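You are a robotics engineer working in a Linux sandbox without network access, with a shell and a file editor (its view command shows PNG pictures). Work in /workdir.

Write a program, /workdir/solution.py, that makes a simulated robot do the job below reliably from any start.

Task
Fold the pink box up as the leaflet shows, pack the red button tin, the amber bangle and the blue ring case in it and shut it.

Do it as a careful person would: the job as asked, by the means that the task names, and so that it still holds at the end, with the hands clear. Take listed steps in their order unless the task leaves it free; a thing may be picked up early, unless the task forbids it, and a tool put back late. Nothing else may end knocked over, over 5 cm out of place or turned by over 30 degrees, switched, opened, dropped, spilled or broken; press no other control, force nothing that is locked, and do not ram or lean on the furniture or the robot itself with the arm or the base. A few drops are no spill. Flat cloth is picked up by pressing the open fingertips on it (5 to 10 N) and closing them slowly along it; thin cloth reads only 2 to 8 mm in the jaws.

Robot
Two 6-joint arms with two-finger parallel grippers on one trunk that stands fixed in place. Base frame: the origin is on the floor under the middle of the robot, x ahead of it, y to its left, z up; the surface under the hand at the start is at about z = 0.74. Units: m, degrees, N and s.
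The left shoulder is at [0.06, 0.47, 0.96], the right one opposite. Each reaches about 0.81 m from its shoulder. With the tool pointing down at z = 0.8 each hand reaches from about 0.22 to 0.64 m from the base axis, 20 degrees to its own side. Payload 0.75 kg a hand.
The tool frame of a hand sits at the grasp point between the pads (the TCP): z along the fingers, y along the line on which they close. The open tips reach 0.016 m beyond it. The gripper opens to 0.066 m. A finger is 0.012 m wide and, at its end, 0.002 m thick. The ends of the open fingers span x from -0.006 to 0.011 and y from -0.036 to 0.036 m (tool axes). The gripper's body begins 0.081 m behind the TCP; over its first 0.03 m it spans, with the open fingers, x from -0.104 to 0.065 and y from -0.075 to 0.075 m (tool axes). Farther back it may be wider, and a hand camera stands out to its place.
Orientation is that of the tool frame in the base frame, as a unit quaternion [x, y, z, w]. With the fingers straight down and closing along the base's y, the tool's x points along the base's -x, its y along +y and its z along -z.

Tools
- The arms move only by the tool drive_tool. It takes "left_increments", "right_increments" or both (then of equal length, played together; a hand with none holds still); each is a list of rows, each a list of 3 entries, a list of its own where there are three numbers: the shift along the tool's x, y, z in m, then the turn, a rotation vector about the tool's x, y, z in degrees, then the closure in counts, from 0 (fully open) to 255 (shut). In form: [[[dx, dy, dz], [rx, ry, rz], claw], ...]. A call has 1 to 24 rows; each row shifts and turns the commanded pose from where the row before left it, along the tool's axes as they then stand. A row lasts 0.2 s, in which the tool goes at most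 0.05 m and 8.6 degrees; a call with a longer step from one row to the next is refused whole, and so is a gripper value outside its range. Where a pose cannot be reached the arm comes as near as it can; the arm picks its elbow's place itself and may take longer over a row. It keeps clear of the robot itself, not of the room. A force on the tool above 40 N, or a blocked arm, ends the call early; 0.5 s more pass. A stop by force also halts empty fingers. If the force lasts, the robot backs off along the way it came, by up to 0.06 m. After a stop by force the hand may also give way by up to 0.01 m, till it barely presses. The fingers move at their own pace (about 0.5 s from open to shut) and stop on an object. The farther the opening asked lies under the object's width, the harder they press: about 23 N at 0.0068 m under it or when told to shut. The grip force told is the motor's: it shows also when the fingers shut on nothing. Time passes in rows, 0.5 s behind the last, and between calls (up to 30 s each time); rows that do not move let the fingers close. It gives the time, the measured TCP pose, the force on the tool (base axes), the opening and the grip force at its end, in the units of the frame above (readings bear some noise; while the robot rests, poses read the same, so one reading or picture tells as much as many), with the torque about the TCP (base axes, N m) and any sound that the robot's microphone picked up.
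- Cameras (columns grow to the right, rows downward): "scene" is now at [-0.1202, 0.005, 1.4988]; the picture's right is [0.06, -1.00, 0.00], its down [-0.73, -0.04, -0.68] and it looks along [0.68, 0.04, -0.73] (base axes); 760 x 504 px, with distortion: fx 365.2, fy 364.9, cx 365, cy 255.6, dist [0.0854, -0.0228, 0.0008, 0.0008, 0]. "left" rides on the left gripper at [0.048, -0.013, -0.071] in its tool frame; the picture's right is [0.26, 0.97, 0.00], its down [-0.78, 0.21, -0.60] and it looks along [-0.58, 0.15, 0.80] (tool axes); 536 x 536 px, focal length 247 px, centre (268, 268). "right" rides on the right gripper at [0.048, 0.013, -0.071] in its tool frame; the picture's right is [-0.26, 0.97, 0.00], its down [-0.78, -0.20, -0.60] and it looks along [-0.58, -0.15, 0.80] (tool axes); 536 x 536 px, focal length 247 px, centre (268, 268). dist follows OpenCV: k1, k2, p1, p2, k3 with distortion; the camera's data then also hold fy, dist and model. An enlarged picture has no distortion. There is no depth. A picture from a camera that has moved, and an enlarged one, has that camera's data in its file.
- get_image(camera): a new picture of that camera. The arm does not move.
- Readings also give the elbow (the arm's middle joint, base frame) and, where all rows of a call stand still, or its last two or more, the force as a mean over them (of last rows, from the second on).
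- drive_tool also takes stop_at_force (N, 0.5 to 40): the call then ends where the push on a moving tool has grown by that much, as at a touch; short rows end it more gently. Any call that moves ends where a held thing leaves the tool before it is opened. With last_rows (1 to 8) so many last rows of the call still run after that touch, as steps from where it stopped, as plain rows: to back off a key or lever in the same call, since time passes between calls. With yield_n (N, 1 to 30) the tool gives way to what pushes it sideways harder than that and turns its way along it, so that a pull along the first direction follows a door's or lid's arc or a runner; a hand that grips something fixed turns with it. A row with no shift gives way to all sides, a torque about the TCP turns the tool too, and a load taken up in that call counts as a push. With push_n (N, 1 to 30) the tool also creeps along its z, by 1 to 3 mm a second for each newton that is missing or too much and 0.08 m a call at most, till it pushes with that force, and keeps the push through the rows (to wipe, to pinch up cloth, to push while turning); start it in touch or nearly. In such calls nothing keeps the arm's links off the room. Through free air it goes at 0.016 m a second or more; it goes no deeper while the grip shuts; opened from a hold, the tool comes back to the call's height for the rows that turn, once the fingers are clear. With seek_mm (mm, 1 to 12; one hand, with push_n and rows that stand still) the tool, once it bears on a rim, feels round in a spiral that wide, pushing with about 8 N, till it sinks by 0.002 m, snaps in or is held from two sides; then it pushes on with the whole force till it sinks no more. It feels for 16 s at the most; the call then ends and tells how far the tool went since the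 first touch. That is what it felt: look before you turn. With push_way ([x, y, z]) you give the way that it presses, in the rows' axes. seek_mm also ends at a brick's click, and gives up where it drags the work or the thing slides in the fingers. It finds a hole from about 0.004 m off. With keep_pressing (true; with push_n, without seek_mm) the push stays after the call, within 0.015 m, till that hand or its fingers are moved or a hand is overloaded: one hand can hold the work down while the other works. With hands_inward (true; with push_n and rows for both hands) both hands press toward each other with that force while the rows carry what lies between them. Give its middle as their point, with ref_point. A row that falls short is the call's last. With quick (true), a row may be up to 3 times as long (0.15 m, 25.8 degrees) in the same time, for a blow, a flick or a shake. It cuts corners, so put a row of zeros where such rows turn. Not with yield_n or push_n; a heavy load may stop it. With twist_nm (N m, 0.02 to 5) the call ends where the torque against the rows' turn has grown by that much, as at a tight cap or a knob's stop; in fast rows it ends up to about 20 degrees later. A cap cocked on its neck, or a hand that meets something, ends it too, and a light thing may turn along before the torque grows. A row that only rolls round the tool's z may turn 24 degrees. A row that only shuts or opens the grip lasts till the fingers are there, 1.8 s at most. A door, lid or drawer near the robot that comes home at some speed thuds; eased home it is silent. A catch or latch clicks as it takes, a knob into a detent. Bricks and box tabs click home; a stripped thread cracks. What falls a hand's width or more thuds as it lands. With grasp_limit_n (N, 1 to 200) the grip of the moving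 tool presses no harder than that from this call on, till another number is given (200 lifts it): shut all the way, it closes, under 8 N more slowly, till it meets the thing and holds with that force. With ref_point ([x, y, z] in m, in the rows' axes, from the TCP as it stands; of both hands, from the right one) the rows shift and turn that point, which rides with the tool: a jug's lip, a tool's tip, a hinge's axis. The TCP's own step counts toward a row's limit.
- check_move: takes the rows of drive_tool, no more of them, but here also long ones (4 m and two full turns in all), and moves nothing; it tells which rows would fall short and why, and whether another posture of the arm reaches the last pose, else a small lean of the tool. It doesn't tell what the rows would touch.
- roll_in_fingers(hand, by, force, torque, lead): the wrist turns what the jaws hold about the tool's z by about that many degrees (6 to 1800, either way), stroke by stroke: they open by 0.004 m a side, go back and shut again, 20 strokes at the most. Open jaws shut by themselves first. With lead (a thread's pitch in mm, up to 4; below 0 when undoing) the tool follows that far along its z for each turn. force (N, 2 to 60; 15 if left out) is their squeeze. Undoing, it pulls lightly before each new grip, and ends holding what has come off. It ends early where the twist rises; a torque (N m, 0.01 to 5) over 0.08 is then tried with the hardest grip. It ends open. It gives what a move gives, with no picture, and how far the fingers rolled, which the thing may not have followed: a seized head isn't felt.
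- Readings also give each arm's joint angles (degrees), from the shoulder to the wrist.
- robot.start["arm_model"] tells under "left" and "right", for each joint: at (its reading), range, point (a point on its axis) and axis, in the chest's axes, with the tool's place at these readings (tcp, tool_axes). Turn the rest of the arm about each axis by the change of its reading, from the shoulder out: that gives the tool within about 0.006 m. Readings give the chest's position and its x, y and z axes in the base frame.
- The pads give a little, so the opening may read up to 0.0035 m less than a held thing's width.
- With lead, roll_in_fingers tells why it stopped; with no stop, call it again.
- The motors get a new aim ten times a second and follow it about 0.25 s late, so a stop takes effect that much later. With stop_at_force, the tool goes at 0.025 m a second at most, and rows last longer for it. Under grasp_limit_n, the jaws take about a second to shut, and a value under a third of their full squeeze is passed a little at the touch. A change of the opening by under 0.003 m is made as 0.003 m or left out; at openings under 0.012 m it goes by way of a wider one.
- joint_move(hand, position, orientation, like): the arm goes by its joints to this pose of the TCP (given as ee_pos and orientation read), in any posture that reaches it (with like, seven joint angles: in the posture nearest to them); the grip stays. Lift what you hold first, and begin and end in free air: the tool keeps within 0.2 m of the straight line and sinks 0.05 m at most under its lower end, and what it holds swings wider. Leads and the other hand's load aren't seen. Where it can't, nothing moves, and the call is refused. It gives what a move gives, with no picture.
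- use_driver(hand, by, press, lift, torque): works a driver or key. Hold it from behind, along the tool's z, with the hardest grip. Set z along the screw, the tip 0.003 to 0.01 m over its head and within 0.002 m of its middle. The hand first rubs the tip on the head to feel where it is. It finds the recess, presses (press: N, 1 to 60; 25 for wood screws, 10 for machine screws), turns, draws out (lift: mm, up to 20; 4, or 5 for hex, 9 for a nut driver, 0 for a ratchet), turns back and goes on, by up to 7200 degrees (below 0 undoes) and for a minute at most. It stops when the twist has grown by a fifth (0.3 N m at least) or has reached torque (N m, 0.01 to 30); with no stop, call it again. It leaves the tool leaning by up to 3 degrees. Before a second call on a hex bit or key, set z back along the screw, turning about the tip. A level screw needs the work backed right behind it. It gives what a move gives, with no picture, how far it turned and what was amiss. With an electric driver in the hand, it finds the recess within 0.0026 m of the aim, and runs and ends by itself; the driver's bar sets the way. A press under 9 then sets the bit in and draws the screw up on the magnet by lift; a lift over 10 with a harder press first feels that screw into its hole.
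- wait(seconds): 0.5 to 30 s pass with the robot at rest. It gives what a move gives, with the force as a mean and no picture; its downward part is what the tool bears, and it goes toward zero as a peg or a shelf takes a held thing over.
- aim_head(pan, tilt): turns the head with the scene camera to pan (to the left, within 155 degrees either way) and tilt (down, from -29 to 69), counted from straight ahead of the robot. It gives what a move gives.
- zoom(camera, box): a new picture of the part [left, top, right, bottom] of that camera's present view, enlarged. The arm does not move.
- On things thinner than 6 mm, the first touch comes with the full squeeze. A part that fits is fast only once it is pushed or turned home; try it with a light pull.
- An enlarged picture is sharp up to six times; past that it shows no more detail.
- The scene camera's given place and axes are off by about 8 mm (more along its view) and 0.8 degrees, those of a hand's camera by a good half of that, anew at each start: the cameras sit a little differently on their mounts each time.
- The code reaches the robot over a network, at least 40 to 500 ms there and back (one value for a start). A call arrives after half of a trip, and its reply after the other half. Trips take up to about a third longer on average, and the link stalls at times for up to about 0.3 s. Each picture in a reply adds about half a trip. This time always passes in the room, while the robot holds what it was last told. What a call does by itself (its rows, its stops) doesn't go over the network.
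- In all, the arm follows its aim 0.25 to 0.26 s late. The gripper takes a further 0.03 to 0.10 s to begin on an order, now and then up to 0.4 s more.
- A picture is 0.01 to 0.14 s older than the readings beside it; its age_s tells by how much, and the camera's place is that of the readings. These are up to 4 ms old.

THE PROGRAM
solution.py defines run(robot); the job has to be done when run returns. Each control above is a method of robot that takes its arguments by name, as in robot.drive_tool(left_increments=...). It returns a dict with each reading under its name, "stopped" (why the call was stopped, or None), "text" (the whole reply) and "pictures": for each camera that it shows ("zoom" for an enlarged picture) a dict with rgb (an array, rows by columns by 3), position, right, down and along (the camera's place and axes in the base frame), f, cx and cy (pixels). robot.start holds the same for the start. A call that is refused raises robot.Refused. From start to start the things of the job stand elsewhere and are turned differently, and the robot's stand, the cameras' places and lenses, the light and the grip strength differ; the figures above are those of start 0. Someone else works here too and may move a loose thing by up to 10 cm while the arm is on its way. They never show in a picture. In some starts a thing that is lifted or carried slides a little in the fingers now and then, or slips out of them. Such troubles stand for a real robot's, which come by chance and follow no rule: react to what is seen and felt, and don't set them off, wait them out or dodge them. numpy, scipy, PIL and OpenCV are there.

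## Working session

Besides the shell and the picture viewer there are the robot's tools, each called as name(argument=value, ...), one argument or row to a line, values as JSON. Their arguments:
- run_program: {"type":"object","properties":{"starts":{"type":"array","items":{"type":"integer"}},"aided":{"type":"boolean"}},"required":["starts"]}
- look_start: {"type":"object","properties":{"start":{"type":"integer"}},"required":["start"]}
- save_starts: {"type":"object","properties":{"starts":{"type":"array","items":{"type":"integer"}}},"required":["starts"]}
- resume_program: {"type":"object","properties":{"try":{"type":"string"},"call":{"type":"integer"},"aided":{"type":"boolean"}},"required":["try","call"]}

Start 0 reads:
time_s: 0.0
left_ee_pos: [0.2614, 0.124, 1.072]
left_orientation: [0.002, 1.0, 0.006, -0.003]
left_force: [0.0, 0.1, -0.1]
left_moment: [0.05, -0.03, -0.04]
left_opening: 0.0661
left_gripper_force: 0.2
left_joint angles: [59.8, 8.7, 0.0, 76.6, 0.1, 95.5, 59.5]
left_elbow: [0.1129, 0.3801, 1.247]
right_ee_pos: [0.3282, -0.1285, 0.9842]
right_orientation: [-0.003, 1.0, -0.006, -0.004]
right_force: [0.2, -0.1, 0.3]
right_moment: [0.03, 0.0, -0.01]
right_opening: 0.0661
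right_gripper_force: 0.1
right_joint angles: [51.9, 16.3, 0.0, 82.8, 0.0, 81.9, 51.5]
right_elbow: [0.1469, -0.359, 1.2311]
chest position: [-0.0, 0.0001, 0.9602]
chest axes: [[1.0, 0.0, 0.0], [0.0, 1.0, 0.0], [0.0, 0.0, 1.0]]
head pan, tilt: [3.3, 46.8]
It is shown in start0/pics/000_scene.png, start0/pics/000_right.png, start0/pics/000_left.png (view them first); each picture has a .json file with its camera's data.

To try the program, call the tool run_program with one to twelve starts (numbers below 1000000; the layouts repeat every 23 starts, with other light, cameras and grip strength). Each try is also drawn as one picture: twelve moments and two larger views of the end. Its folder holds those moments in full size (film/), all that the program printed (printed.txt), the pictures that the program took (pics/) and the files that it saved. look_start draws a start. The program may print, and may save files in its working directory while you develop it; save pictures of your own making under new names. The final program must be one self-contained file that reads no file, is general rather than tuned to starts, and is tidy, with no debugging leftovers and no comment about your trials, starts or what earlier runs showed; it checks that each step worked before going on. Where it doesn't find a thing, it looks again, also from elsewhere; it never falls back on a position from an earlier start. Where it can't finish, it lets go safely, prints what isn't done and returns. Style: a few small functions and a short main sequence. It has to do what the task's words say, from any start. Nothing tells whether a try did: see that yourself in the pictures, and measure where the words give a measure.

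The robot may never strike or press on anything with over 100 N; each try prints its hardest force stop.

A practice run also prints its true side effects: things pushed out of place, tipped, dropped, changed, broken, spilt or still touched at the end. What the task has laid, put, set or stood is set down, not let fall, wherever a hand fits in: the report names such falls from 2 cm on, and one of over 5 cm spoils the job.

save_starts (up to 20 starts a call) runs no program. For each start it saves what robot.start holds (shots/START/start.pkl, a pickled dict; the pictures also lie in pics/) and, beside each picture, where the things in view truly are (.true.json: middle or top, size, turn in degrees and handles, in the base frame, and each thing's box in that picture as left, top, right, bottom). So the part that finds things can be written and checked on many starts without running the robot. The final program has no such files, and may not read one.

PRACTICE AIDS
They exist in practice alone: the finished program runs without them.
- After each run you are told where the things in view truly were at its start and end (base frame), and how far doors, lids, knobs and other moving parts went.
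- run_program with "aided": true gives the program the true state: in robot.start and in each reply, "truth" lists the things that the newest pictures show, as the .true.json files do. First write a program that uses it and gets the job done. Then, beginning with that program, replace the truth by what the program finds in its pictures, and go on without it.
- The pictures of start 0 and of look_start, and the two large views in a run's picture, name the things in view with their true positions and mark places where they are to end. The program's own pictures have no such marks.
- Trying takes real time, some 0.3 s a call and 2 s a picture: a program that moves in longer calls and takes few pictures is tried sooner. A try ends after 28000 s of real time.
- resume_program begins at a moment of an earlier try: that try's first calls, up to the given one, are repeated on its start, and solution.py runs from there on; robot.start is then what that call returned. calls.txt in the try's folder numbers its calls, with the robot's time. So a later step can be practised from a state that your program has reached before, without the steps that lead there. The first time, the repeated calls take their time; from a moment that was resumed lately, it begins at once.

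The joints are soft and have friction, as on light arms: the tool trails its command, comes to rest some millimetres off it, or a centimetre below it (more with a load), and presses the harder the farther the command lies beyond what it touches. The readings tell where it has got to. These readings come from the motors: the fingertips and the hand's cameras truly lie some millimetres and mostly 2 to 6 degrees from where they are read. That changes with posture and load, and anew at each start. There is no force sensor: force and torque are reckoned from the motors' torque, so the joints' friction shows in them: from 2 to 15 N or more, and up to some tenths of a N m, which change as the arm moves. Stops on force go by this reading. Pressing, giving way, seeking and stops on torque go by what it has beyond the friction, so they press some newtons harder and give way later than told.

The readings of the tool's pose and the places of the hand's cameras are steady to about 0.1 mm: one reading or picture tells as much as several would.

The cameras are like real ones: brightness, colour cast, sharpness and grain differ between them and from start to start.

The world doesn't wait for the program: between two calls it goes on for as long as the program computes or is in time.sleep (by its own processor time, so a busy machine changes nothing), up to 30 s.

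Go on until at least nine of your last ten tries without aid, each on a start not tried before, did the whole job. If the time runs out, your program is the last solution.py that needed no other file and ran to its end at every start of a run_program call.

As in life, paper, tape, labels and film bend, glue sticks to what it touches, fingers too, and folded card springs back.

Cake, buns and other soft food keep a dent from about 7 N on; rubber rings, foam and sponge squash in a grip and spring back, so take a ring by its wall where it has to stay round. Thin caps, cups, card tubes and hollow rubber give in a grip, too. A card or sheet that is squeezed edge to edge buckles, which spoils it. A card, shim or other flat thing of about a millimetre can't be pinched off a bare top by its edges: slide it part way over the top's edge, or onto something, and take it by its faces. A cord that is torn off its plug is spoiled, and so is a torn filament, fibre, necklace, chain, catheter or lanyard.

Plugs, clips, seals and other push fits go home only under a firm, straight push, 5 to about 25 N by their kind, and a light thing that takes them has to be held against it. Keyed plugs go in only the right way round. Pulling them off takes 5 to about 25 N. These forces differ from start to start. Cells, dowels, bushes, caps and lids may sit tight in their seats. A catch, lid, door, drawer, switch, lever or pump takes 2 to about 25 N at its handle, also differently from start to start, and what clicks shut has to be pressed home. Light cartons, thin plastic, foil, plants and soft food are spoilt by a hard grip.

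```bash
cd /workdir; ls -laR . | head -60; nproc; free -g; python3 -c "import cv2, scipy, numpy; print(cv2.__version__, scipy.__version__, numpy.__version__)"; for f in start0/pics/*.json; do echo $f; cat $f; echo; done
```

```text
.:
total 16
drwxr-xr-x  4 agent agent 4096 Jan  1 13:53 .
drwxr-xr-x 22 root  root  4096 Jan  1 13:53 ..
drwxr-xr-x  2 agent agent 4096 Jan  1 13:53 pics
drwxr-xr-x  3 agent agent 4096 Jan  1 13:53 start0

./pics:
total 8
drwxr-xr-x 2 agent agent 4096 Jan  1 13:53 .
drwxr-xr-x 4 agent agent 4096 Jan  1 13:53 ..

./start0:
total 12
drwxr-xr-x 3 agent agent 4096 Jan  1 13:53 .
drwxr-xr-x 4 agent agent 4096 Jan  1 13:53 ..
drwxr-xr-x 2 agent agent 4096 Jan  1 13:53 pics

./start0/pics:
total 1256
drwxr-xr-x 2 agent agent   4096 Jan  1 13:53 .
drwxr-xr-x 3 agent agent   4096 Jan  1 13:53 ..
-rw-r--r-- 1 agent agent    196 Jan  1  1970 000_left.json
-rw-r--r-- 1 agent agent 326048 Jan  1  1970 000_left.png
-rw-r--r-- 1 agent agent    200 Jan  1  1970 000_right.json
-rw-r--r-- 1 agent agent 375465 Jan  1  1970 000_right.png
-rw-r--r-- 1 agent agent    274 Jan  1  1970 000_scene.json
-rw-r--r-- 1 agent agent 559983 Jan  1  1970 000_scene.png
2
               total        used        free      shared  buff/cache   available
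Mem:               3           0           3           0           0           3
Swap:              0           0           0
4.12.0 1.16.1 2.3.5
start0/pics/000_left.json
{"position": [0.2134, 0.1096, 1.1442], "right": [-0.252, 0.9676, 0.0146], "down": [0.7809, 0.1944, 0.5937], "along": [0.5717, 0.161, -0.8045], "f": 247.3, "cx": 268.0, "cy": 268.0, "age_s": 0.043}
start0/pics/000_right.json
{"position": [0.2805, -0.1149, 1.056], "right": [0.2514, 0.9678, -0.0141], "down": [0.7822, -0.1946, 0.5919], "along": [0.5701, -0.1599, -0.8059], "f": 247.3, "cx": 268.0, "cy": 268.0, "age_s": 0.028}
start0/pics/000_scene.json
{"position": [-0.1202, 0.005, 1.4988], "right": [0.0576, -0.9983, 0.0], "down": [-0.7278, -0.042, -0.6845], "along": [0.6834, 0.0394, -0.729], "f": 365.2, "cx": 365.0, "cy": 255.6, "fy": 364.9, "dist": [0.0854, -0.0228, 0.0008, 0.0008, 0], "model": "radial", "age_s": 0.029}
```

View /workdir/start0/pics/000_scene.png

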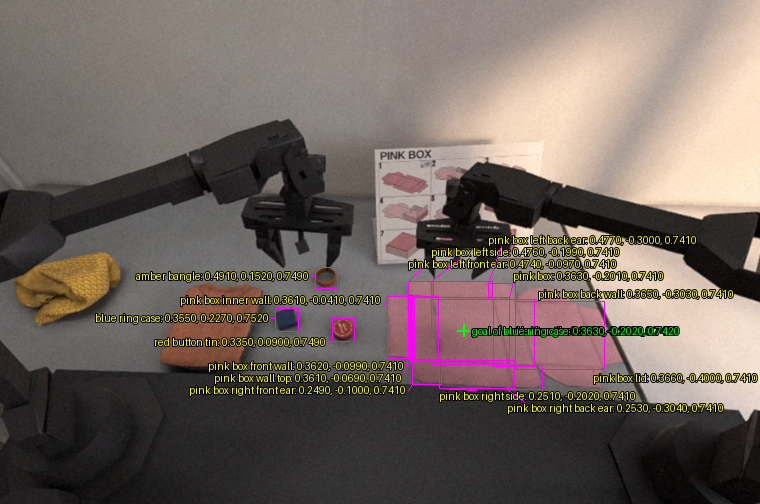

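View /workdir/start0/pics/000_right.png

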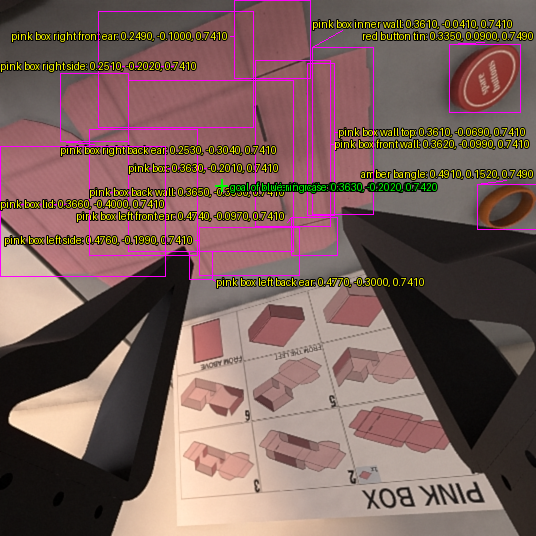

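View /workdir/start0/pics/000_left.png

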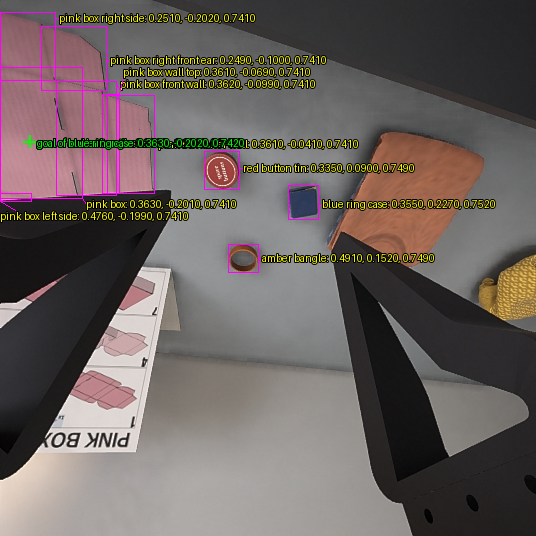

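save_starts(
  starts=[0,1,2,3,4,5,6,7,8,9,10,11],
)

```text
shots/0: start.pkl, pics/000_scene.true.json, pics/000_right.true.json, pics/000_left.true.json
shots/1: start.pkl, pics/000_scene.true.json, pics/000_right.true.json, pics/000_left.true.json
shots/2: start.pkl, pics/000_scene.true.json, pics/000_right.true.json, pics/000_left.true.json
shots/3: start.pkl, pics/000_scene.true.json, pics/000_right.true.json, pics/000_left.true.json
shots/4: start.pkl, pics/000_scene.true.json, pics/000_right.true.json, pics/000_left.true.json
shots/5: start.pkl, pics/000_scene.true.json, pics/000_right.true.json, pics/000_left.true.json
shots/6: start.pkl, pics/000_scene.true.json, pics/000_right.true.json, pics/000_left.true.json
shots/7: start.pkl, pics/000_scene.true.json, pics/000_right.true.json, pics/000_left.true.json
shots/8: start.pkl, pics/000_scene.true.json, pics/000_right.true.json, pics/000_left.true.json
shots/9: start.pkl, pics/000_scene.true.json, pics/000_right.true.json, pics/000_left.true.json
shots/10: start.pkl, pics/000_scene.true.json, pics/000_right.true.json, pics/000_left.true.json
shots/11: start.pkl, pics/000_scene.true.json, pics/000_right.true.json, pics/000_left.true.json
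```

```bash
cd /workdir; ls -R shots/0; cat shots/0/pics/000_scene.true.json; python3 -c "
import pickle
d=pickle.load(open('shots/0/start.pkl','rb'))
for k,v in d.items():
    if k=='pictures':
        for c,p in v.items(): print(c,{a:(b if a!='rgb' else b.shape) for a,b in p.items()})
    else: print(k,':',v)
"
```

```text
shots/0:
pics
start.pkl

shots/0/pics:
000_left.json
000_left.png
000_left.true.json
000_right.json
000_right.png
000_right.true.json
000_scene.json
000_scene.png
000_scene.true.json
{"time_s": 0.0, "things": [{"name": "pink box", "centre": [0.363, -0.201, 0.741], "size": [0.172, 0.151, 0.002], "yaw": -179.0, "tilt": 0, "foot_top_z": [0.74, 0.742], "box": [431, 297, 509, 364]}, {"name": "red button tin", "centre": [0.335, 0.09, 0.749], "size": [0.052, 0.052, 0.019], "yaw": -156.0, "tilt": 0, "foot_top_z": [0.74, 0.759], "box": [332, 318, 354, 341]}, {"name": "pink box inside", "top": [0.363, -0.202, 0.742], "size": [0.146, 0.116], "yaw": -179.0}, {"name": "amber bangle", "centre": [0.491, 0.152, 0.749], "size": [0.058, 0.058, 0.018], "yaw": -136.0, "tilt": 0, "foot_top_z": [0.74, 0.758], "box": [315, 267, 337, 288]}, {"name": "blue ring case", "centre": [0.355, 0.227, 0.752], "size": [0.045, 0.045, 0.024], "yaw": 24.0, "tilt": 0, "foot_top_z": [0.74, 0.764], "box": [275, 308, 298, 331]}, {"name": "pink box front wall", "centre": [0.362, -0.099, 0.741], "moves": "turns", "axis": [1.0, 0.02, 0.0], "pivot": [0.362, -0.125, 0.741], "now": -0.0, "shut_open": [90.0, 0.0], "box": [410, 296, 438, 361]}, {"name": "pink box wall top", "centre": [0.361, -0.069, 0.741], "moves": "turns", "axis": [1.0, 0.02, 0.0], "pivot": [0.361, -0.073, 0.741], "now": -0.0, "shut_open": [90.0, 0.0], "box": [408, 296, 414, 358]}, {"name": "pink box right front ear", "centre":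 [0.249, -0.1, 0.741], "handles": [[0.253, -0.078, 0.741]], "moves": "turns", "axis": [1.0, 0.02, 0.0], "pivot": [0.249, -0.13, 0.741], "now": -0.0, "shut_open": [90.0, 0.0], "box": [412, 360, 441, 384]}, {"name": "pink box inner wall", "centre": [0.361, -0.041, 0.741], "handles": [[0.36, -0.023, 0.741]], "moves": "turns", "axis": [1.0, 0.02, 0.0], "pivot": [0.361, -0.067, 0.741], "now": -0.0, "shut_open": [90.0, 0.0], "box": [387, 296, 412, 358]}, {"name": "pink box right side", "centre": [0.251, -0.202, 0.741], "moves": "turns", "axis": [-0.02, 1.0, 0.0], "pivot": [0.277, -0.202, 0.741], "now": -0.0, "shut_open": [90.0, 0.0], "box": [439, 360, 514, 388]}, {"name": "pink box left front ear", "centre": [0.474, -0.097, 0.741], "handles": [[0.463, -0.074, 0.741]], "moves": "turns", "axis": [1.0, 0.02, 0.0], "pivot": [0.475, -0.126, 0.741], "now": -0.0, "shut_open": [90.0, 0.0], "box": [408, 281, 433, 297]}, {"name": "pink box left side", "centre": [0.476, -0.199, 0.741], "moves": "turns", "axis": [0.02, -1.0, 0.0], "pivot": [0.45, -0.199, 0.741], "now": -0.0, "shut_open": [90.0, 0.0], "box": [431, 281, 492, 299]}, {"name": "pink box back wall", "centre": [0.365, -0.303, 0.741], "moves": "turns", "axis": [-1.0, -0.02, 0.0], "pivot": [0.364, -0.276, 0.741], "now": -0.0, "shut_open": [90.0, 0.0], "box": [493, 299, 534, 366]}, {"name": "pink box right back ear", "centre": [0.253, -0.304, 0.741], "handles": [[0.257, -0.326, 0.741]], "moves": "turns", "axis": [-1.0, -0.02, 0.0], "pivot": [0.251, -0.275, 0.741], "now": 0.0, "shut_open": [90.0, 0.0], "box": [507, 365, 542, 389]}, {"name": "pink box left back ear", "centre": [0.477, -0.3, 0.741], "handles": [[0.467, -0.322, 0.741]], "moves": "turns", "axis": [-1.0, -0.02, 0.0], "pivot": [0.478, -0.271, 0.741], "now": 0.0, "shut_open":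 [90.0, 0.0], "box": [488, 283, 515, 299]}, {"name": "pink box lid", "centre": [0.366, -0.4, 0.741], "moves": "turns", "axis": [-1.0, -0.02, 0.0], "pivot": [0.365, -0.329, 0.741], "now": 0.0, "shut_open": [90.0, 0.0], "box": [515, 301, 604, 369]}]}stopped : None
text : time_s: 0.0
left_ee_pos: [0.2614, 0.124, 1.072]
left_orientation: [0.002, 1.0, 0.006, -0.003]
left_force: [0.0, 0.1, -0.1]
left_moment: [0.05, -0.03, -0.04]
left_opening: 0.0661
left_gripper_force: 0.2
left_joint angles: [59.8, 8.7, 0.0, 76.6, 0.1, 95.5, 59.5]
left_elbow: [0.1129, 0.3801, 1.247]
right_ee_pos: [0.3282, -0.1285, 0.9842]
right_orientation: [-0.003, 1.0, -0.006, -0.004]
right_force: [0.2, -0.1, 0.3]
right_moment: [0.03, 0.0, -0.01]
right_opening: 0.0661
right_gripper_force: 0.1
right_joint angles: [51.9, 16.3, 0.0, 82.8, 0.0, 81.9, 51.5]
right_elbow: [0.1469, -0.359, 1.2311]
chest position: [-0.0, 0.0001, 0.9602]
chest axes: [[1.0, 0.0, 0.0], [0.0, 1.0, 0.0], [0.0, 0.0, 1.0]]
head pan, tilt: [3.3, 46.8]
time_s : 0.0
left_ee_pos : [0.2614, 0.124, 1.072]
left_orientation : [0.002, 1.0, 0.006, -0.003]
left_force : [0.0, 0.1, -0.1]
left_moment : [0.05, -0.03, -0.04]
left_opening : 0.0661
left_gripper_force : 0.2
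left_joint angles : [59.8, 8.7, 0.0, 76.6, 0.1, 95.5, 59.5]
left_elbow : [0.1129, 0.3801, 1.247]
right_ee_pos : [0.3282, -0.1285, 0.9842]
right_orientation : [-0.003, 1.0, -0.006, -0.004]
right_force : [0.2, -0.1, 0.3]
right_moment : [0.03, 0.0, -0.01]
right_opening : 0.0661
right_gripper_force : 0.1
right_joint angles : [51.9, 16.3, 0.0, 82.8, 0.0, 81.9, 51.5]
right_elbow : [0.1469, -0.359, 1.2311]
chest position : [-0.0, 0.0001, 0.9602]
chest axes : [[1.0, 0.0, 0.0], [0.0, 1.0, 0.0], [0.0, 0.0, 1.0]]
head pan, tilt : [3.3, 46.8]
scene {'position': array([-0.1202,  0.005 ,  1.4988]), 'right': array([ 0.0576, -0.9983,  0.    ]), 'down': array([-0.7278, -0.042 , -0.6845]), 'along': array([ 0.6834,  0.0394, -0.729 ]), 'f': 365.2, 'cx': 365.0, 'cy': 255.6, 'fy': 364.9, 'dist': array([ 0.0854, -0.0228,  0.0008,  0.0008,  0.    ]), 'model': 'radial', 'age_s': 0.029, 'rgb': (504, 760, 3)}
right {'position': array([ 0.2805, -0.1149,  1.056 ]), 'right': array([ 0.2514,  0.9678, -0.0141]), 'down': array([ 0.7822, -0.1946,  0.5919]), 'along': array([ 0.5701, -0.1599, -0.8059]), 'f': 247.3, 'cx': 268.0, 'cy': 268.0, 'age_s': 0.028, 'rgb': (536, 536, 3)}
left {'position': array([0.2134, 0.1096, 1.1442]), 'right': array([-0.252 ,  0.9676,  0.0146]), 'down': array([0.7809, 0.1944, 0.5937]), 'along': array([ 0.5717,  0.161 , -0.8045]), 'f': 247.3, 'cx': 268.0, 'cy': 268.0, 'age_s': 0.043, 'rgb': (536, 536, 3)}
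arm_model : {'left': {'at': [59.78, 8.73, 0.0, 76.64, 0.05, 95.5, 59.55], 'range': [[-175.0, 175.0], [-104.0, 70.0], [0.0, 0.0], [2.0, 178.0], [-175.0, 175.0], [-105.0, 126.0], [-175.0, 175.0]], 'point': [[0.06, 0.47, -0.048], [0.06, 0.47, 0.0], [0.06, 0.47, 0.0], [0.1125, 0.3798, 0.2875], [0.2129, 0.2075, 0.3037], [0.263, 0.1214, 0.3117], [0.2622, 0.1227, 0.207]], 'axis': [[0.0, 0.0, -1.0], [0.8641, 0.5033, 0.0], [0.0, 0.0, 0.0], [0.8641, 0.5033, 0.0], [-0.5017, 0.8613, -0.0808], [0.8641, 0.5033, -0.0009], [0.0083, -0.0125, 0.9999]], 'slides': [False, False, False, False, False, False, False], 'tcp': [0.2614, 0.1239, 0.112], 'tool_axes': [[-1.0, 0.0033, 0.0076], [0.0034, 0.9999, 0.0125], [-0.0075, 0.0125, -0.9999]]}, 'right': {'at': [51.87, 16.26, 0.0, 82.83, 0.0, 81.86, 51.52], 'range': [[-175.0, 175.0], [-104.0, 70.0], [0.0, 0.0], [2.0, 178.0], [-175.0, 175.0], [-105.0, 126.0], [-175.0, 175.0]], 'point': [[0.06, -0.47, -0.0481], [0.06, -0.47, 0.0], [0.06, -0.47, 0.0], [0.1472, -0.359, 0.2713], [0.2691, -0.2036, 0.2397], [0.3301, -0.1259, 0.2239], [0.329, -0.1273, 0.1192]], 'axis': [[0.0, 0.0, 1.0], [-0.7866, 0.6175, 0.0], [0.0, 0.0, 0.0], [-0.7866, 0.6175, 0.0], [0.6098, 0.7767, -0.158], [-0.7866, 0.6175, -0.0001], [-0.0102, -0.0131, -0.9999]], 'slides': [False, False, False, False, False, False, False], 'tcp': [0.3282, -0.1286, 0.0242], 'tool_axes': [[-0.9999, -0.0052, 0.0094], [-0.0054, 0.9999, -0.013], [-0.0094, -0.013, -0.9999]]}}
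```

```bash
cd /workdir; python3 -c "
import cv2, numpy as np
for k in range(2):
    ims=[cv2.imread(f'shots/{i}/pics/000_scene.png') for i in range(6*k,6*k+6)]
    cv2.imwrite(f'pics/m{k}.png',np.vstack([np.hstack(ims[j:j+2]) for j in (0,2,4)]))
"
```

```text
(no output)
```

View /workdir/pics/m0.png

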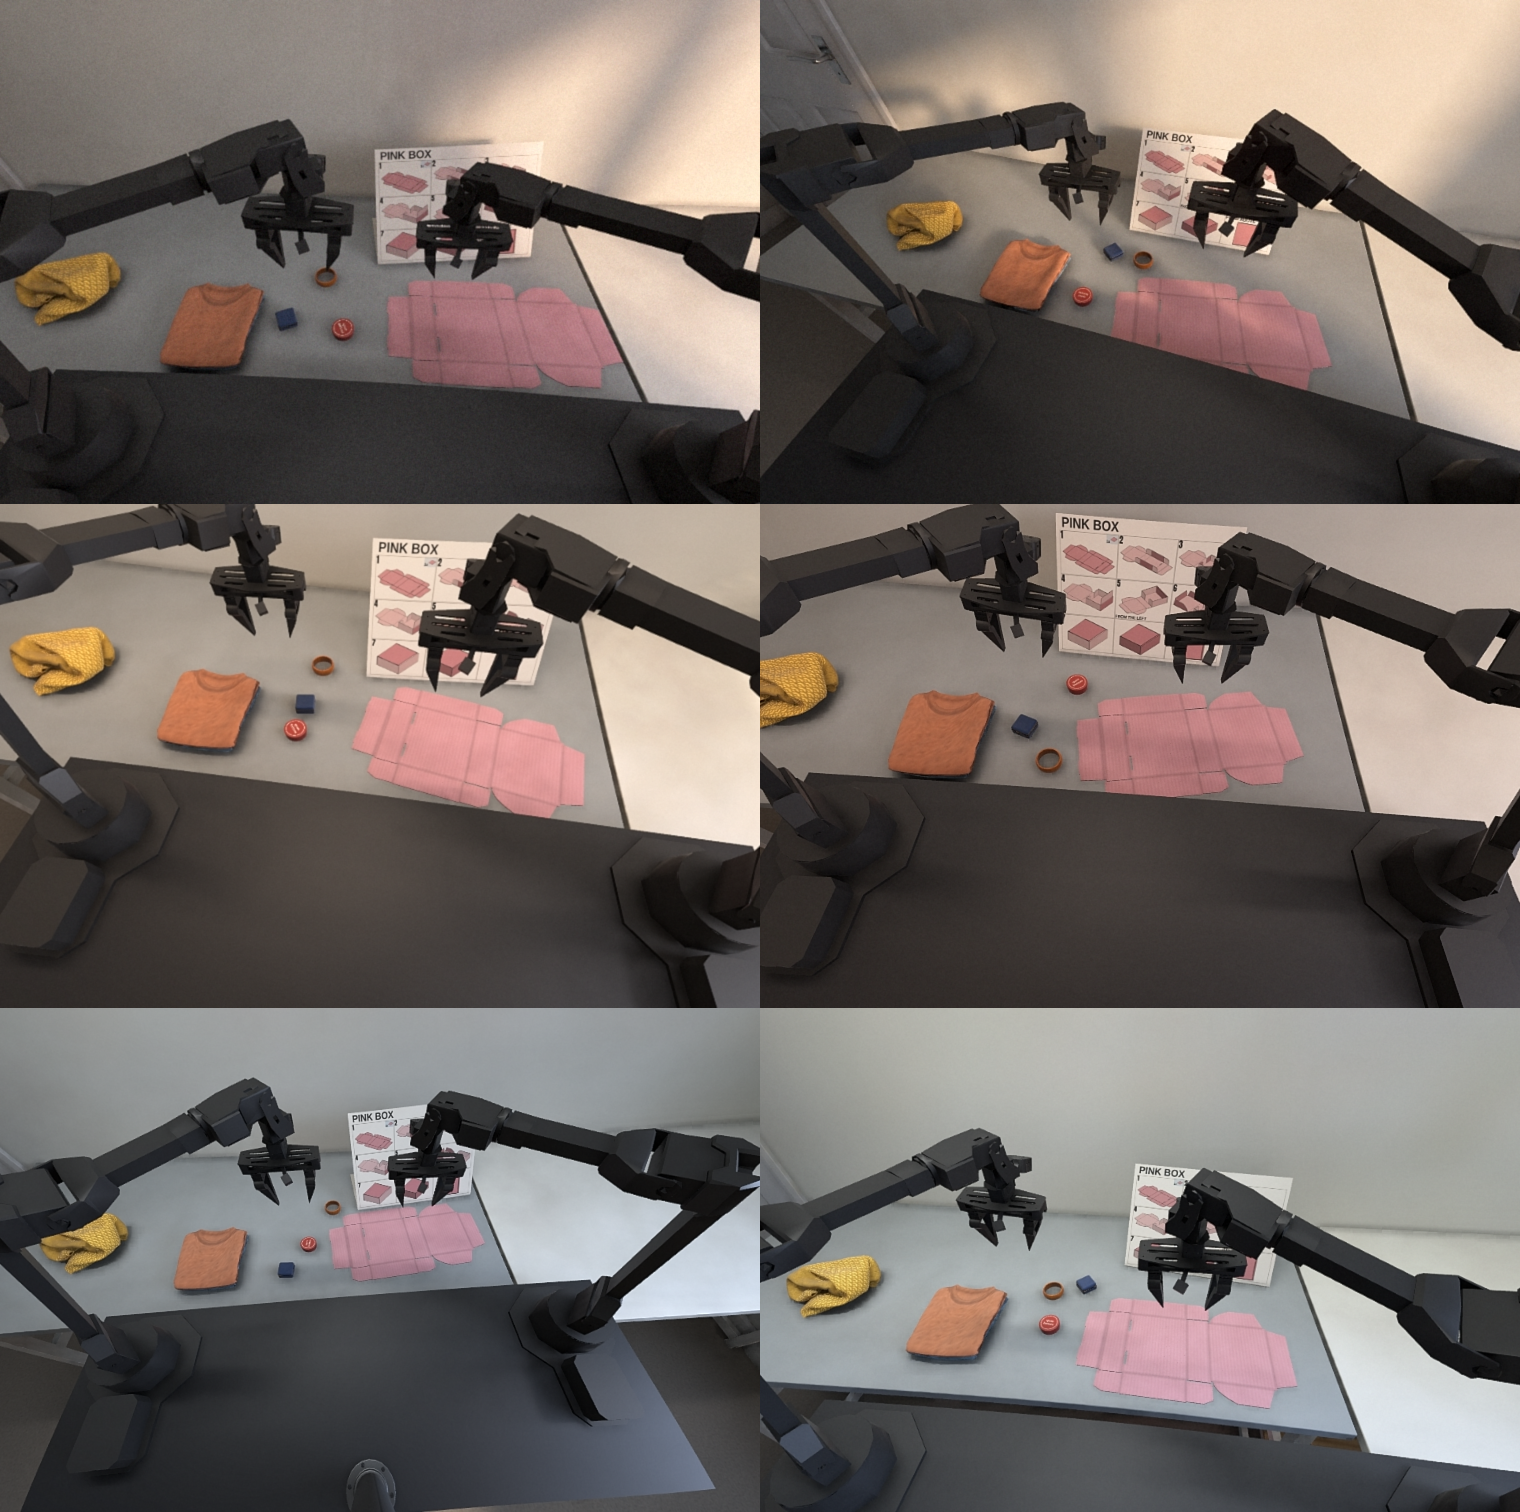

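View /workdir/pics/m1.png

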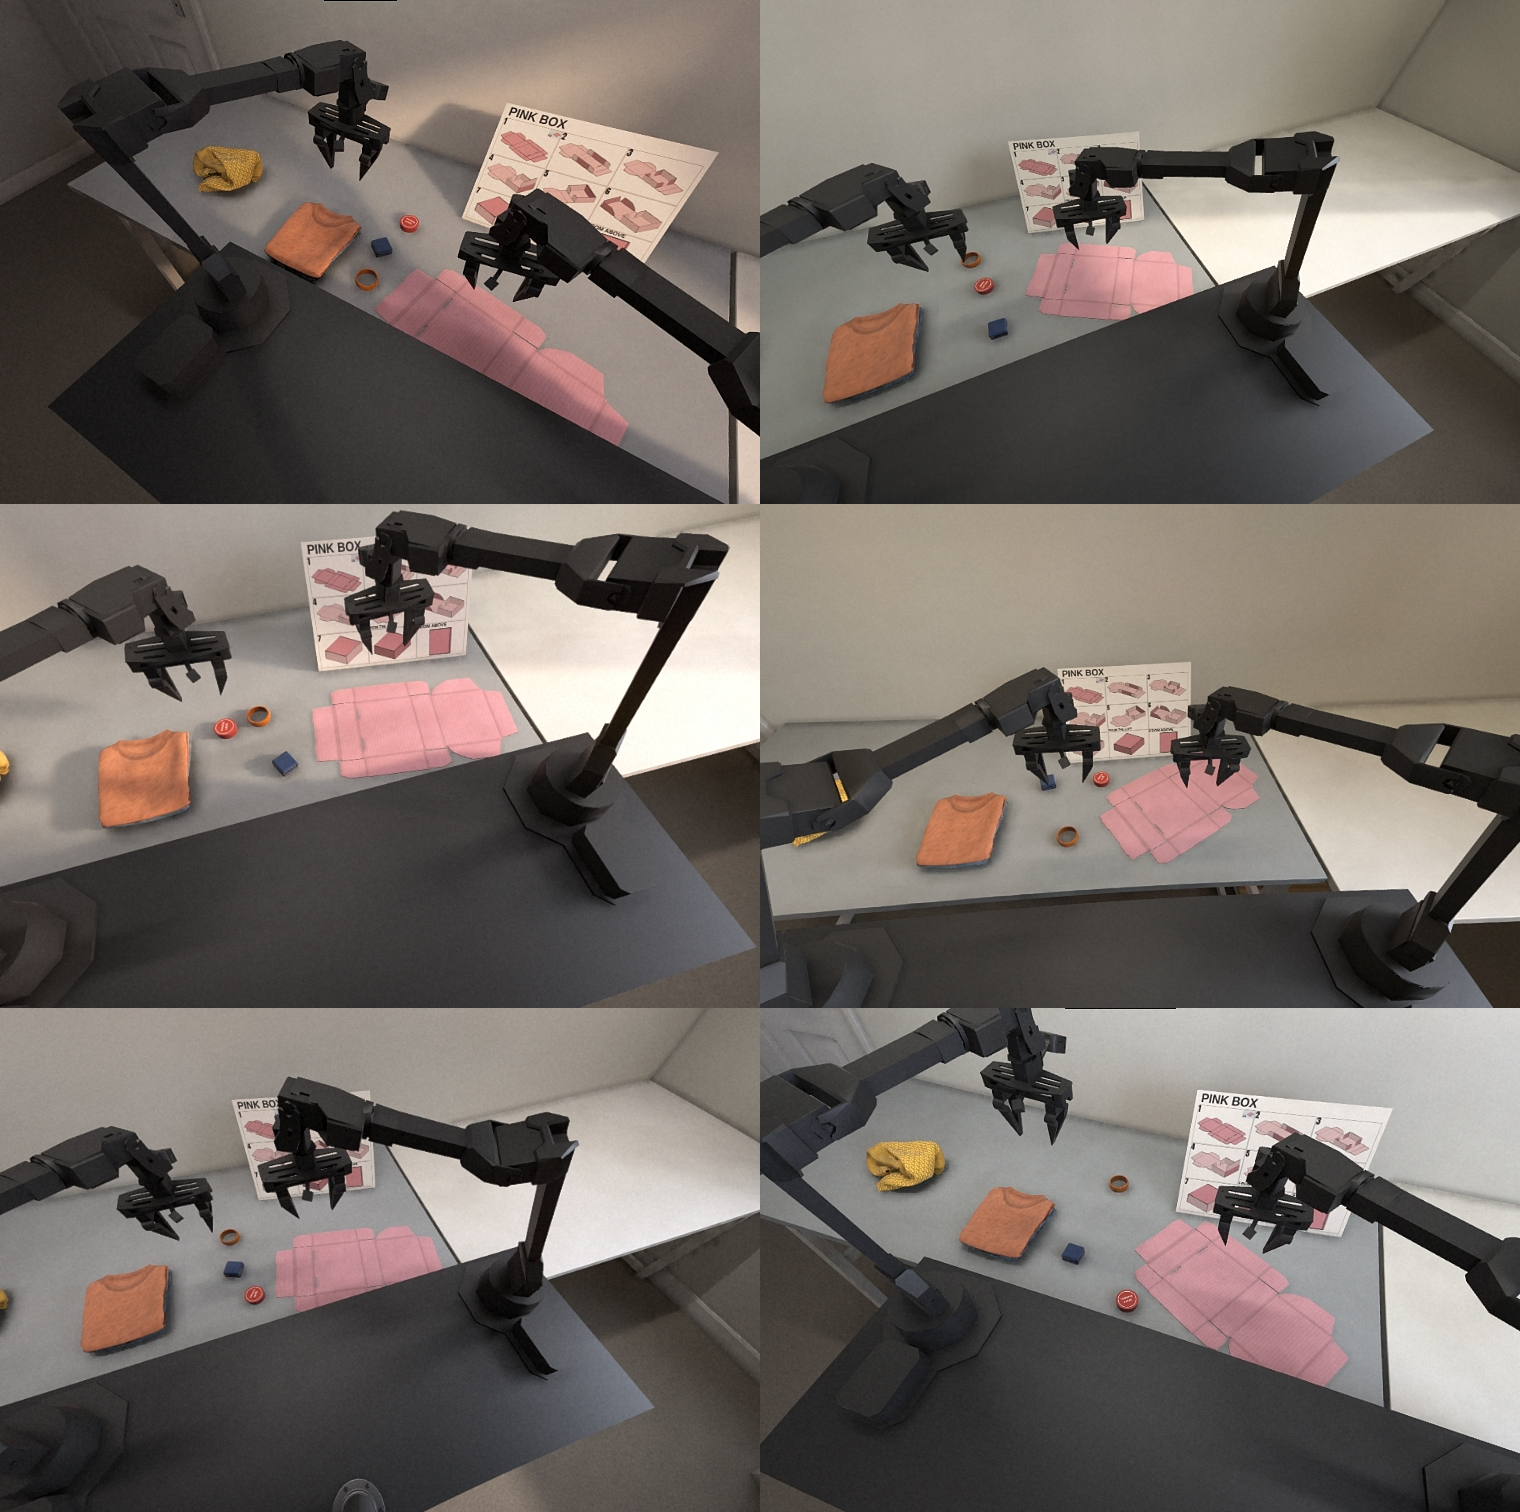

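```bash
cd /workdir; python3 -c "
import json,pickle
for i in range(12):
    t={}
    for c in ['scene','left','right']:
        for x in json.load(open(f'shots/{i}/pics/000_{c}.true.json'))['things']: t[x['name']]=x
    d=pickle.load(open(f'shots/{i}/start.pkl','rb'))
    print(i,[ (n[:9],t[n]['centre'],t[n]['size'],t[n]['yaw']) for n in ['pink box','red button tin','amber bangle','blue ring case'] if n in t])
    print('    ',d['chest position'],d['pictures']['scene']['position'],d['pictures']['scene']['f'], d['head pan, tilt'], d['left_ee_pos'], d['right_ee_pos'], [n for n in t if not n.startswith('pink')], len(t))
"
cat > solution.py <<'E'
import numpy as np
def run(robot):
    s=robot.start
    print([ (t['name']) for t in s.get('truth',[])])
    r=robot.joint_move(hand='left',position=[0.3,0.35,1.05],orientation=[0,1,0,0]); print(r['text'])
    r=robot.joint_move(hand='right',position=[0.3,-0.5,1.15],orientation=[0,1,0,0]); print(r['text'])
    r=robot.get_image(camera='scene')
    r=robot.zoom(camera='scene',box=[365,135,555,270]); print(r['text'])
    r=robot.zoom(camera='scene',box=[370,155,460,215])
    r=robot.zoom(camera='scene',box=[455,155,545,215])
    r=robot.zoom(camera='scene',box=[370,205,460,265])
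    r=robot.zoom(camera='scene',box=[455,205,545,265])
    r=robot.zoom(camera='scene',box=[375,260,635,400])
    print(r['pictures']['zoom']['rgb'].shape)
E
```

```text
0 [('pink box', [0.363, -0.201, 0.741], [0.172, 0.151, 0.002], -179.0), ('red butto', [0.335, 0.09, 0.749], [0.052, 0.052, 0.019], -156.0), ('amber ban', [0.491, 0.152, 0.749], [0.058, 0.058, 0.018], -136.0), ('blue ring', [0.355, 0.227, 0.752], [0.045, 0.045, 0.024], 24.0)]
     [-0.0, 0.0001, 0.9602] [-0.1202  0.005   1.4988] 365.2 [3.3, 46.8] [0.2614, 0.124, 1.072] [0.3282, -0.1285, 0.9842] ['red button tin', 'amber bangle', 'blue ring case'] 16
1 [('pink box', [0.304, -0.015, 0.741], [0.172, 0.151, 0.002], -170.0), ('red butto', [0.305, 0.264, 0.749], [0.052, 0.052, 0.019], 89.0), ('amber ban', [0.473, 0.141, 0.749], [0.058, 0.058, 0.018], -92.0), ('blue ring', [0.476, 0.233, 0.752], [0.045, 0.045, 0.024], -130.0)]
     [0.0, -0.0002, 0.9599] [-0.1266  0.0235  1.4942] 328.3 [16.3, 50.0] [0.3407, 0.2421, 1.0164] [0.285, -0.0432, 1.0698] ['red button tin', 'amber bangle', 'blue ring case', 'small folded orange t-shirt', 'small folded blue t-shirt'] 16
2 [('pink box', [0.38, -0.098, 0.741], [0.172, 0.151, 0.002], 170.0), ('red butto', [0.357, 0.232, 0.749], [0.052, 0.052, 0.019], -142.0), ('amber ban', [0.568, 0.209, 0.749], [0.058, 0.058, 0.018], -112.0), ('blue ring', [0.435, 0.226, 0.752], [0.045, 0.045, 0.024], 99.0)]
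     [-0.0001, 0.0001, 0.96] [-0.1337  0.0091  1.4824] 380.7 [7.0, 58.4] [0.4246, 0.2646, 0.9825] [0.2758, -0.0835, 1.0481] ['red button tin', 'amber bangle', 'blue ring case', 'small folded orange t-shirt', 'small folded blue t-shirt'] 16
3 [('pink box', [0.356, -0.045, 0.741], [0.172, 0.151, 0.002], -170.0), ('red butto', [0.507, 0.164, 0.749], [0.052, 0.052, 0.019], -46.0), ('amber ban', [0.285, 0.196, 0.749], [0.058, 0.058, 0.018], 30.0), ('blue ring', [0.37, 0.267, 0.752], [0.045, 0.045, 0.024], 160.0)]
     [0.0, 0.0001, 0.96] [-0.1355  0.005   1.4803] 388.4 [4.0, 60.1] [0.36, 0.212, 1.0074] [0.3382, -0.0986, 0.996] ['red button tin', 'amber bangle', 'blue ring case'] 16
4 [('pink box', [0.416, -0.112, 0.741], [0.172, 0.151, 0.002], -175.0), ('red butto', [0.416, 0.146, 0.749], [0.052, 0.052, 0.019], -9.0), ('amber ban', [0.574, 0.064, 0.749], [0.058, 0.058, 0.018], 152.0), ('blue ring', [0.323, 0.212, 0.752], [0.045, 0.045, 0.024], -4.0)]
     [0.0, -0.0001, 0.9599] [-0.1326 -0.0056  1.4833] 277.0 [-4.3, 57.8] [0.3302, 0.1251, 1.0488] [0.3154, -0.159, 1.0309] ['red button tin', 'amber bangle', 'blue ring case'] 16
5 [('pink box', [0.416, -0.016, 0.741], [0.172, 0.151, 0.002], 178.0), ('red butto', [0.443, 0.259, 0.749], [0.052, 0.052, 0.019], -97.0), ('amber ban', [0.56, 0.279, 0.749], [0.058, 0.058, 0.018], -93.0), ('blue ring', [0.59, 0.191, 0.752], [0.045, 0.045, 0.024], 130.0)]
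     [0.0002, -0.0002, 0.9599] [-0.1164  0.0074  1.5056] 360.0 [4.6, 42.5] [0.4189, 0.2857, 1.0488] [0.2836, -0.0515, 1.064] ['red button tin', 'amber bangle', 'blue ring case', 'small folded orange t-shirt', 'small folded blue t-shirt'] 16
6 [('pink box', [0.276, 0.052, 0.741], [0.172, 0.151, 0.002], 168.0), ('red butto', [0.515, 0.299, 0.749], [0.052, 0.052, 0.019], 83.0), ('amber ban', [0.297, 0.304, 0.749], [0.058, 0.058, 0.018], 52.0), ('blue ring', [0.402, 0.322, 0.752], [0.045, 0.045, 0.024], 139.0)]
     [-0.0, -0.0001, 0.9599] [-0.1369  0.0413  1.4909] 368.6 [30.5, 52.2] [0.3467, 0.3763, 1.0267] [0.2864, 0.0289, 0.9429] ['red button tin', 'amber bangle', 'blue ring case', 'small folded orange t-shirt', 'small folded blue t-shirt'] 16
7 [('pink box', [0.395, -0.124, 0.741], [0.172, 0.151, 0.002], 153.0), ('red butto', [0.482, 0.183, 0.749], [0.052, 0.052, 0.019], -37.0), ('amber ban', [0.603, 0.213, 0.749], [0.058, 0.058, 0.018], 78.0), ('blue ring', [0.323, 0.161, 0.752], [0.045, 0.045, 0.024], 178.0)]
     [0.0, 0.0, 0.9598] [-0.1304 -0.0304  1.4923] 286.7 [-21.7, 51.2] [0.3742, 0.1857, 1.0019] [0.3263, -0.1343, 0.9893] ['red button tin', 'amber bangle', 'blue ring case'] 16
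8 [('pink box', [0.379, -0.226, 0.741], [0.172, 0.151, 0.002], 172.0), ('red butto', [0.475, 0.165, 0.749], [0.052, 0.052, 0.019], 167.0), ('amber ban', [0.492, 0.082, 0.749], [0.058, 0.058, 0.018], 175.0), ('blue ring', [0.333, 0.042, 0.752], [0.045, 0.045, 0.024], 116.0)]
     [-0.0003, 0.0, 0.9598] [-0.137  -0.0204  1.4815] 363.8 [-16.3, 59.2] [0.3903, 0.1465, 0.973] [0.3919, -0.2184, 0.9992] ['red button tin', 'amber bangle', 'blue ring case', 'small folded orange t-shirt', 'small folded blue t-shirt'] 16
9 [('pink box', [0.479, -0.169, 0.741], [0.172, 0.151, 0.002], -150.0), ('red butto', [0.591, 0.023, 0.749], [0.052, 0.052, 0.019], 149.0), ('amber ban', [0.391, 0.115, 0.749], [0.058, 0.058, 0.018], 139.0), ('blue ring', [0.587, 0.188, 0.752], [0.045, 0.045, 0.024], 14.0)]
     [-0.0001, -0.0001, 0.9599] [-0.1172 -0.0071  1.504 ] 327.9 [-4.5, 43.5] [0.3423, 0.086, 1.0391] [0.3635, -0.2043, 0.985] ['red button tin', 'amber bangle', 'blue ring case'] 16
10 [('pink box', [0.334, -0.114, 0.741], [0.172, 0.151, 0.002], 170.0), ('red butto', [0.309, 0.134, 0.749], [0.052, 0.052, 0.019], 148.0), ('amber ban', [0.544, 0.18, 0.749], [0.058, 0.058, 0.018], -74.0), ('blue ring', [0.415, 0.179, 0.752], [0.045, 0.045, 0.024], -21.0)]
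     [-0.0001, 0.0, 0.9599] [-0.1362 -0.0254  1.4839] 282.5 [-19.7, 57.4] [0.3736, 0.1846, 0.9857] [0.2773, -0.079, 1.0736] ['red button tin', 'amber bangle', 'blue ring case', 'small folded orange t-shirt', 'small folded blue t-shirt'] 16
11 [('pink box', [0.398, -0.001, 0.741], [0.172, 0.151, 0.002], 150.0), ('red butto', [0.265, 0.164, 0.749], [0.052, 0.052, 0.019], 130.0), ('amber ban', [0.626, 0.319, 0.749], [0.058, 0.058, 0.018], -151.0), ('blue ring', [0.347, 0.337, 0.752], [0.045, 0.045, 0.024], 178.0)]
     [-0.0002, 0.0, 0.9601] [-0.1322  0.0271  1.4887] 374.2 [19.9, 53.8] [0.3777, 0.3833, 1.0725] [0.3487, -0.0495, 0.965] ['red button tin', 'amber bangle', 'blue ring case'] 16
```

run_program(
  starts=[0],
  aided=true,
)

```text
start 0: the program ran to its end; ended at 6 s after 9 calls; force stops 0; side effects: none; picture: runs/002_start0/film.png
truly, at the start (base frame, m): pink box middle [0.363, -0.201, 0.741], turned -179.0 degrees; red button tin middle [0.335, 0.09, 0.749], turned -156.0 degrees; pink box inside top [0.363, -0.202, 0.742], turned -179.0 degrees; amber bangle middle [0.491, 0.152, 0.749], turned -136.0 degrees; blue ring case middle [0.355, 0.227, 0.752], turned 24.0 degrees; pink box front wall middle [0.362, -0.099, 0.741], turned to -0.0 degrees (shut 90.0, open 0.0); pink box wall top middle [0.361, -0.069, 0.741], turned to -0.0 degrees (shut 90.0, open 0.0); pink box right front ear middle [0.249, -0.1, 0.741], turned to -0.0 degrees (shut 90.0, open 0.0); pink box inner wall middle [0.361, -0.041, 0.741], turned to -0.0 degrees (shut 90.0, open 0.0); pink box right side middle [0.251, -0.202, 0.741], turned to -0.0 degrees (shut 90.0, open 0.0); pink box left front ear middle [0.474, -0.097, 0.741], turned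 to -0.0 degrees (shut 90.0, open 0.0); pink box left side middle [0.476, -0.199, 0.741], turned to -0.0 degrees (shut 90.0, open 0.0); pink box back wall middle [0.365, -0.303, 0.741], turned to -0.0 degrees (shut 90.0, open 0.0); pink box right back ear middle [0.253, -0.304, 0.741], turned to 0.0 degrees (shut 90.0, open 0.0); pink box left back ear middle [0.477, -0.3, 0.741], turned to 0.0 degrees (shut 90.0, open 0.0); pink box lid middle [0.366, -0.4, 0.741], turned to 0.0 degrees (shut 90.0, open 0.0)
truly, at the end (base frame, m): pink box middle [0.363, -0.201, 0.741], turned -179.0 degrees; red button tin middle [0.335, 0.09, 0.749], turned -156.0 degrees; pink box inside top [0.363, -0.202, 0.742], turned -179.0 degrees; amber bangle middle [0.491, 0.152, 0.749], turned -136.0 degrees; blue ring case middle [0.355, 0.227, 0.752], turned 24.0 degrees; small folded orange t-shirt middle [0.34, 0.385, 0.771], turned -89.0 degrees; small folded blue t-shirt middle [0.343, 0.389, 0.75], turned -91.0 degrees; pink box lid flap middle [0.368, -0.493, 0.741], turned to 0.0 degrees (shut 90.0, open 0.0); pink box right lid wing middle [0.264, -0.405, 0.741], turned to 0.0 degrees (shut 90.0, open 0.0); pink box lid middle [0.366, -0.4, 0.741], turned to 0.0 degrees (shut 90.0, open 0.0); pink box left lid wing middle [0.469, -0.402, 0.741], turned to 0.0 degrees (shut 90.0, open 0.0)
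truly, parts that move: pink box front wall turns from 90 (shut) to 0 (open) degrees: -0 at the start, -0 to -0 on the way, -0 at the end; pink box wall top turns from 90 (shut) to 0 (open) degrees: -0 at the start, -0 to -0 on the way, -0 at the end; pink box right front ear turns from 90 (shut) to 0 (open) degrees: -0 at the start, -0 to -0 on the way, -0 at the end; pink box inner wall turns from 90 (shut) to 0 (open) degrees: -0 at the start, -0 to -0 on the way, -0 at the end; pink box right side turns from 90 (shut) to 0 (open) degrees: -0 at the start, -0 to -0 on the way, -0 at the end; pink box left front ear turns from 90 (shut) to 0 (open) degrees: -0 at the start, -0 to -0 on the way, -0 at the end; pink box left side turns from 90 (shut) to 0 (open) degrees: -0 at the start, -0 to -0 on the way, -0 at the end; pink box back wall turns from 90 (shut) to 0 (open) degrees: -0 at the start, -0 to -0 on the way, -0 at the end
['pink box', 'red button tin', 'pink box inside', 'amber bangle', 'blue ring case', 'pink box front wall', 'pink box wall top', 'pink box right front ear', 'pink box inner wall', 'pink box right side', 'pink box left front ear', 'pink box left side', 'pink box back wall', 'pink box right back ear', 'pink box left back ear', 'pink box lid']
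time_s: 1.5
left_ee_pos: [0.3009, 0.349, 1.0457]
left_orientation: [0.001, 1.0, 0.003, -0.008]
left_force: [1.4, -1.4, 0.8]
left_moment: [0.02, 0.04, 0.01]
left_opening: 0.0661
left_gripper_force: 0.1
left_joint angles: [26.6, -16.2, 0.0, 109.9, 0.1, 87.3, 26.5]
left_elbow: [0.036, 0.482, 1.2649]
right_ee_pos: [0.3284, -0.1281, 0.9841]
right_orientation: [-0.003, 1.0, -0.005, -0.004]
right_force: [0.9, 1.3, 1.7]
right_moment: [-0.06, 0.06, -0.01]
right_opening: 0.0661
right_gripper_force: 0.1
right_joint angles: [51.9, 16.3, 0.0, 82.9, 0.0, 81.7, 51.5]
right_elbow: [0.1469, -0.359, 1.2311]
chest position: [-0.0, 0.0001, 0.9602]
chest axes: [[1.0, 0.0, 0.0], [0.0, 1.0, 0.0], [0.0, 0.0, 1.0]]
head pan, tilt: [3.3, 46.8]
time_s: 3.6
left_ee_pos: [0.3002, 0.3495, 1.0451]
left_orientation: [0.001, 1.0, 0.003, -0.008]
left_force: [1.7, -0.9, 0.8]
left_moment: [0.02, 0.05, 0.03]
left_opening: 0.0661
left_gripper_force: 0.1
left_joint angles: [26.6, -16.3, 0.0, 110.1, 0.1, 87.2, 26.4]
left_elbow: [0.036, 0.482, 1.2649]
right_ee_pos: [0.3037, -0.4992, 1.1463]
right_orientation: [0.0, 1.0, 0.003, -0.003]
right_force: [2.1, -0.4, 1.5]
right_moment: [0.01, -0.11, 0.0]
right_opening: 0.0661
right_gripper_force: 0.1
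right_joint angles: [-7.0, -18.9, 0.0, 92.9, 0.3, 106.6, -7.0]
right_elbow: [0.0189, -0.465, 1.263]
chest position: [-0.0, 0.0001, 0.9602]
chest axes: [[1.0, -0.0001, 0.0], [0.0001, 1.0, 0.0], [0.0, 0.0, 1.0]]
head pan, tilt: [3.3, 46.8]
3.76 times; it has an f, cx and cy of its own
(505, 760, 3)
```

```bash
cd /workdir; ls -R runs/002_start0; cat runs/002_start0/calls.txt
```

```text
runs/002_start0:
calls.txt
film
film.png
pics
printed.txt
solution.py

runs/002_start0/film:
00_0s.png
01_0s.png
02_0s.png
03_4s.png
04_4s.png
05_4s.png
06_4s.png
07_4s.png
08_4s.png
09_6s.png
10_6s.png
11_6s.png

runs/002_start0/pics:
000_left.json
000_left.png
000_right.json
000_right.png
000_scene.json
000_scene.png
003_scene.json
003_scene.png
004_zoom.json
004_zoom.png
005_zoom.json
005_zoom.png
006_zoom.json
006_zoom.png
007_zoom.json
007_zoom.png
008_zoom.json
008_zoom.png
009_zoom.json
009_zoom.png
1 1.5 s joint_move
2 3.6 s joint_move
3 3.8 s get_image
4 4.1 s zoom
5 4.4 s zoom
6 4.7 s zoom
7 5.0 s zoom
8 5.3 s zoom
9 5.6 s zoom
```

View /workdir/runs/002_start0/pics/004_zoom.png

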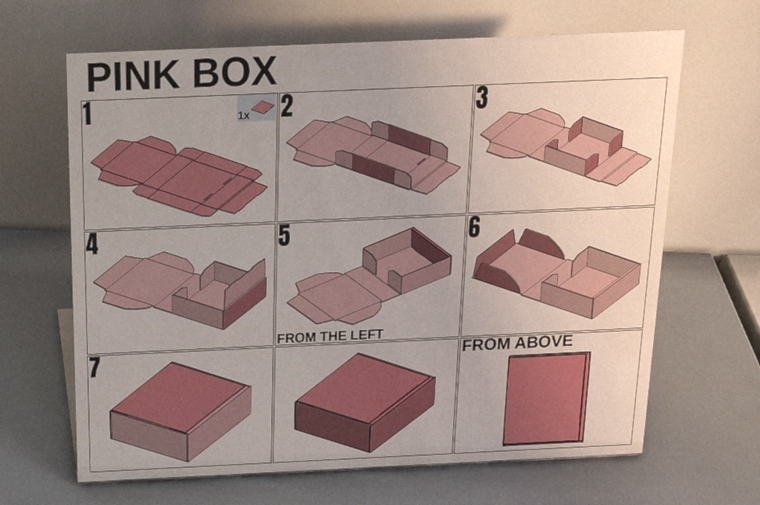

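```bash
cd /workdir; python3 -c "
import cv2, numpy as np
ims=[cv2.imread(f'runs/002_start0/pics/00{i}_zoom.png') for i in (5,6,7,8)]
cv2.imwrite('pics/leaf.png',np.vstack([np.hstack(ims[:2]),np.hstack(ims[2:])]))"
```

```text
(no output)
```

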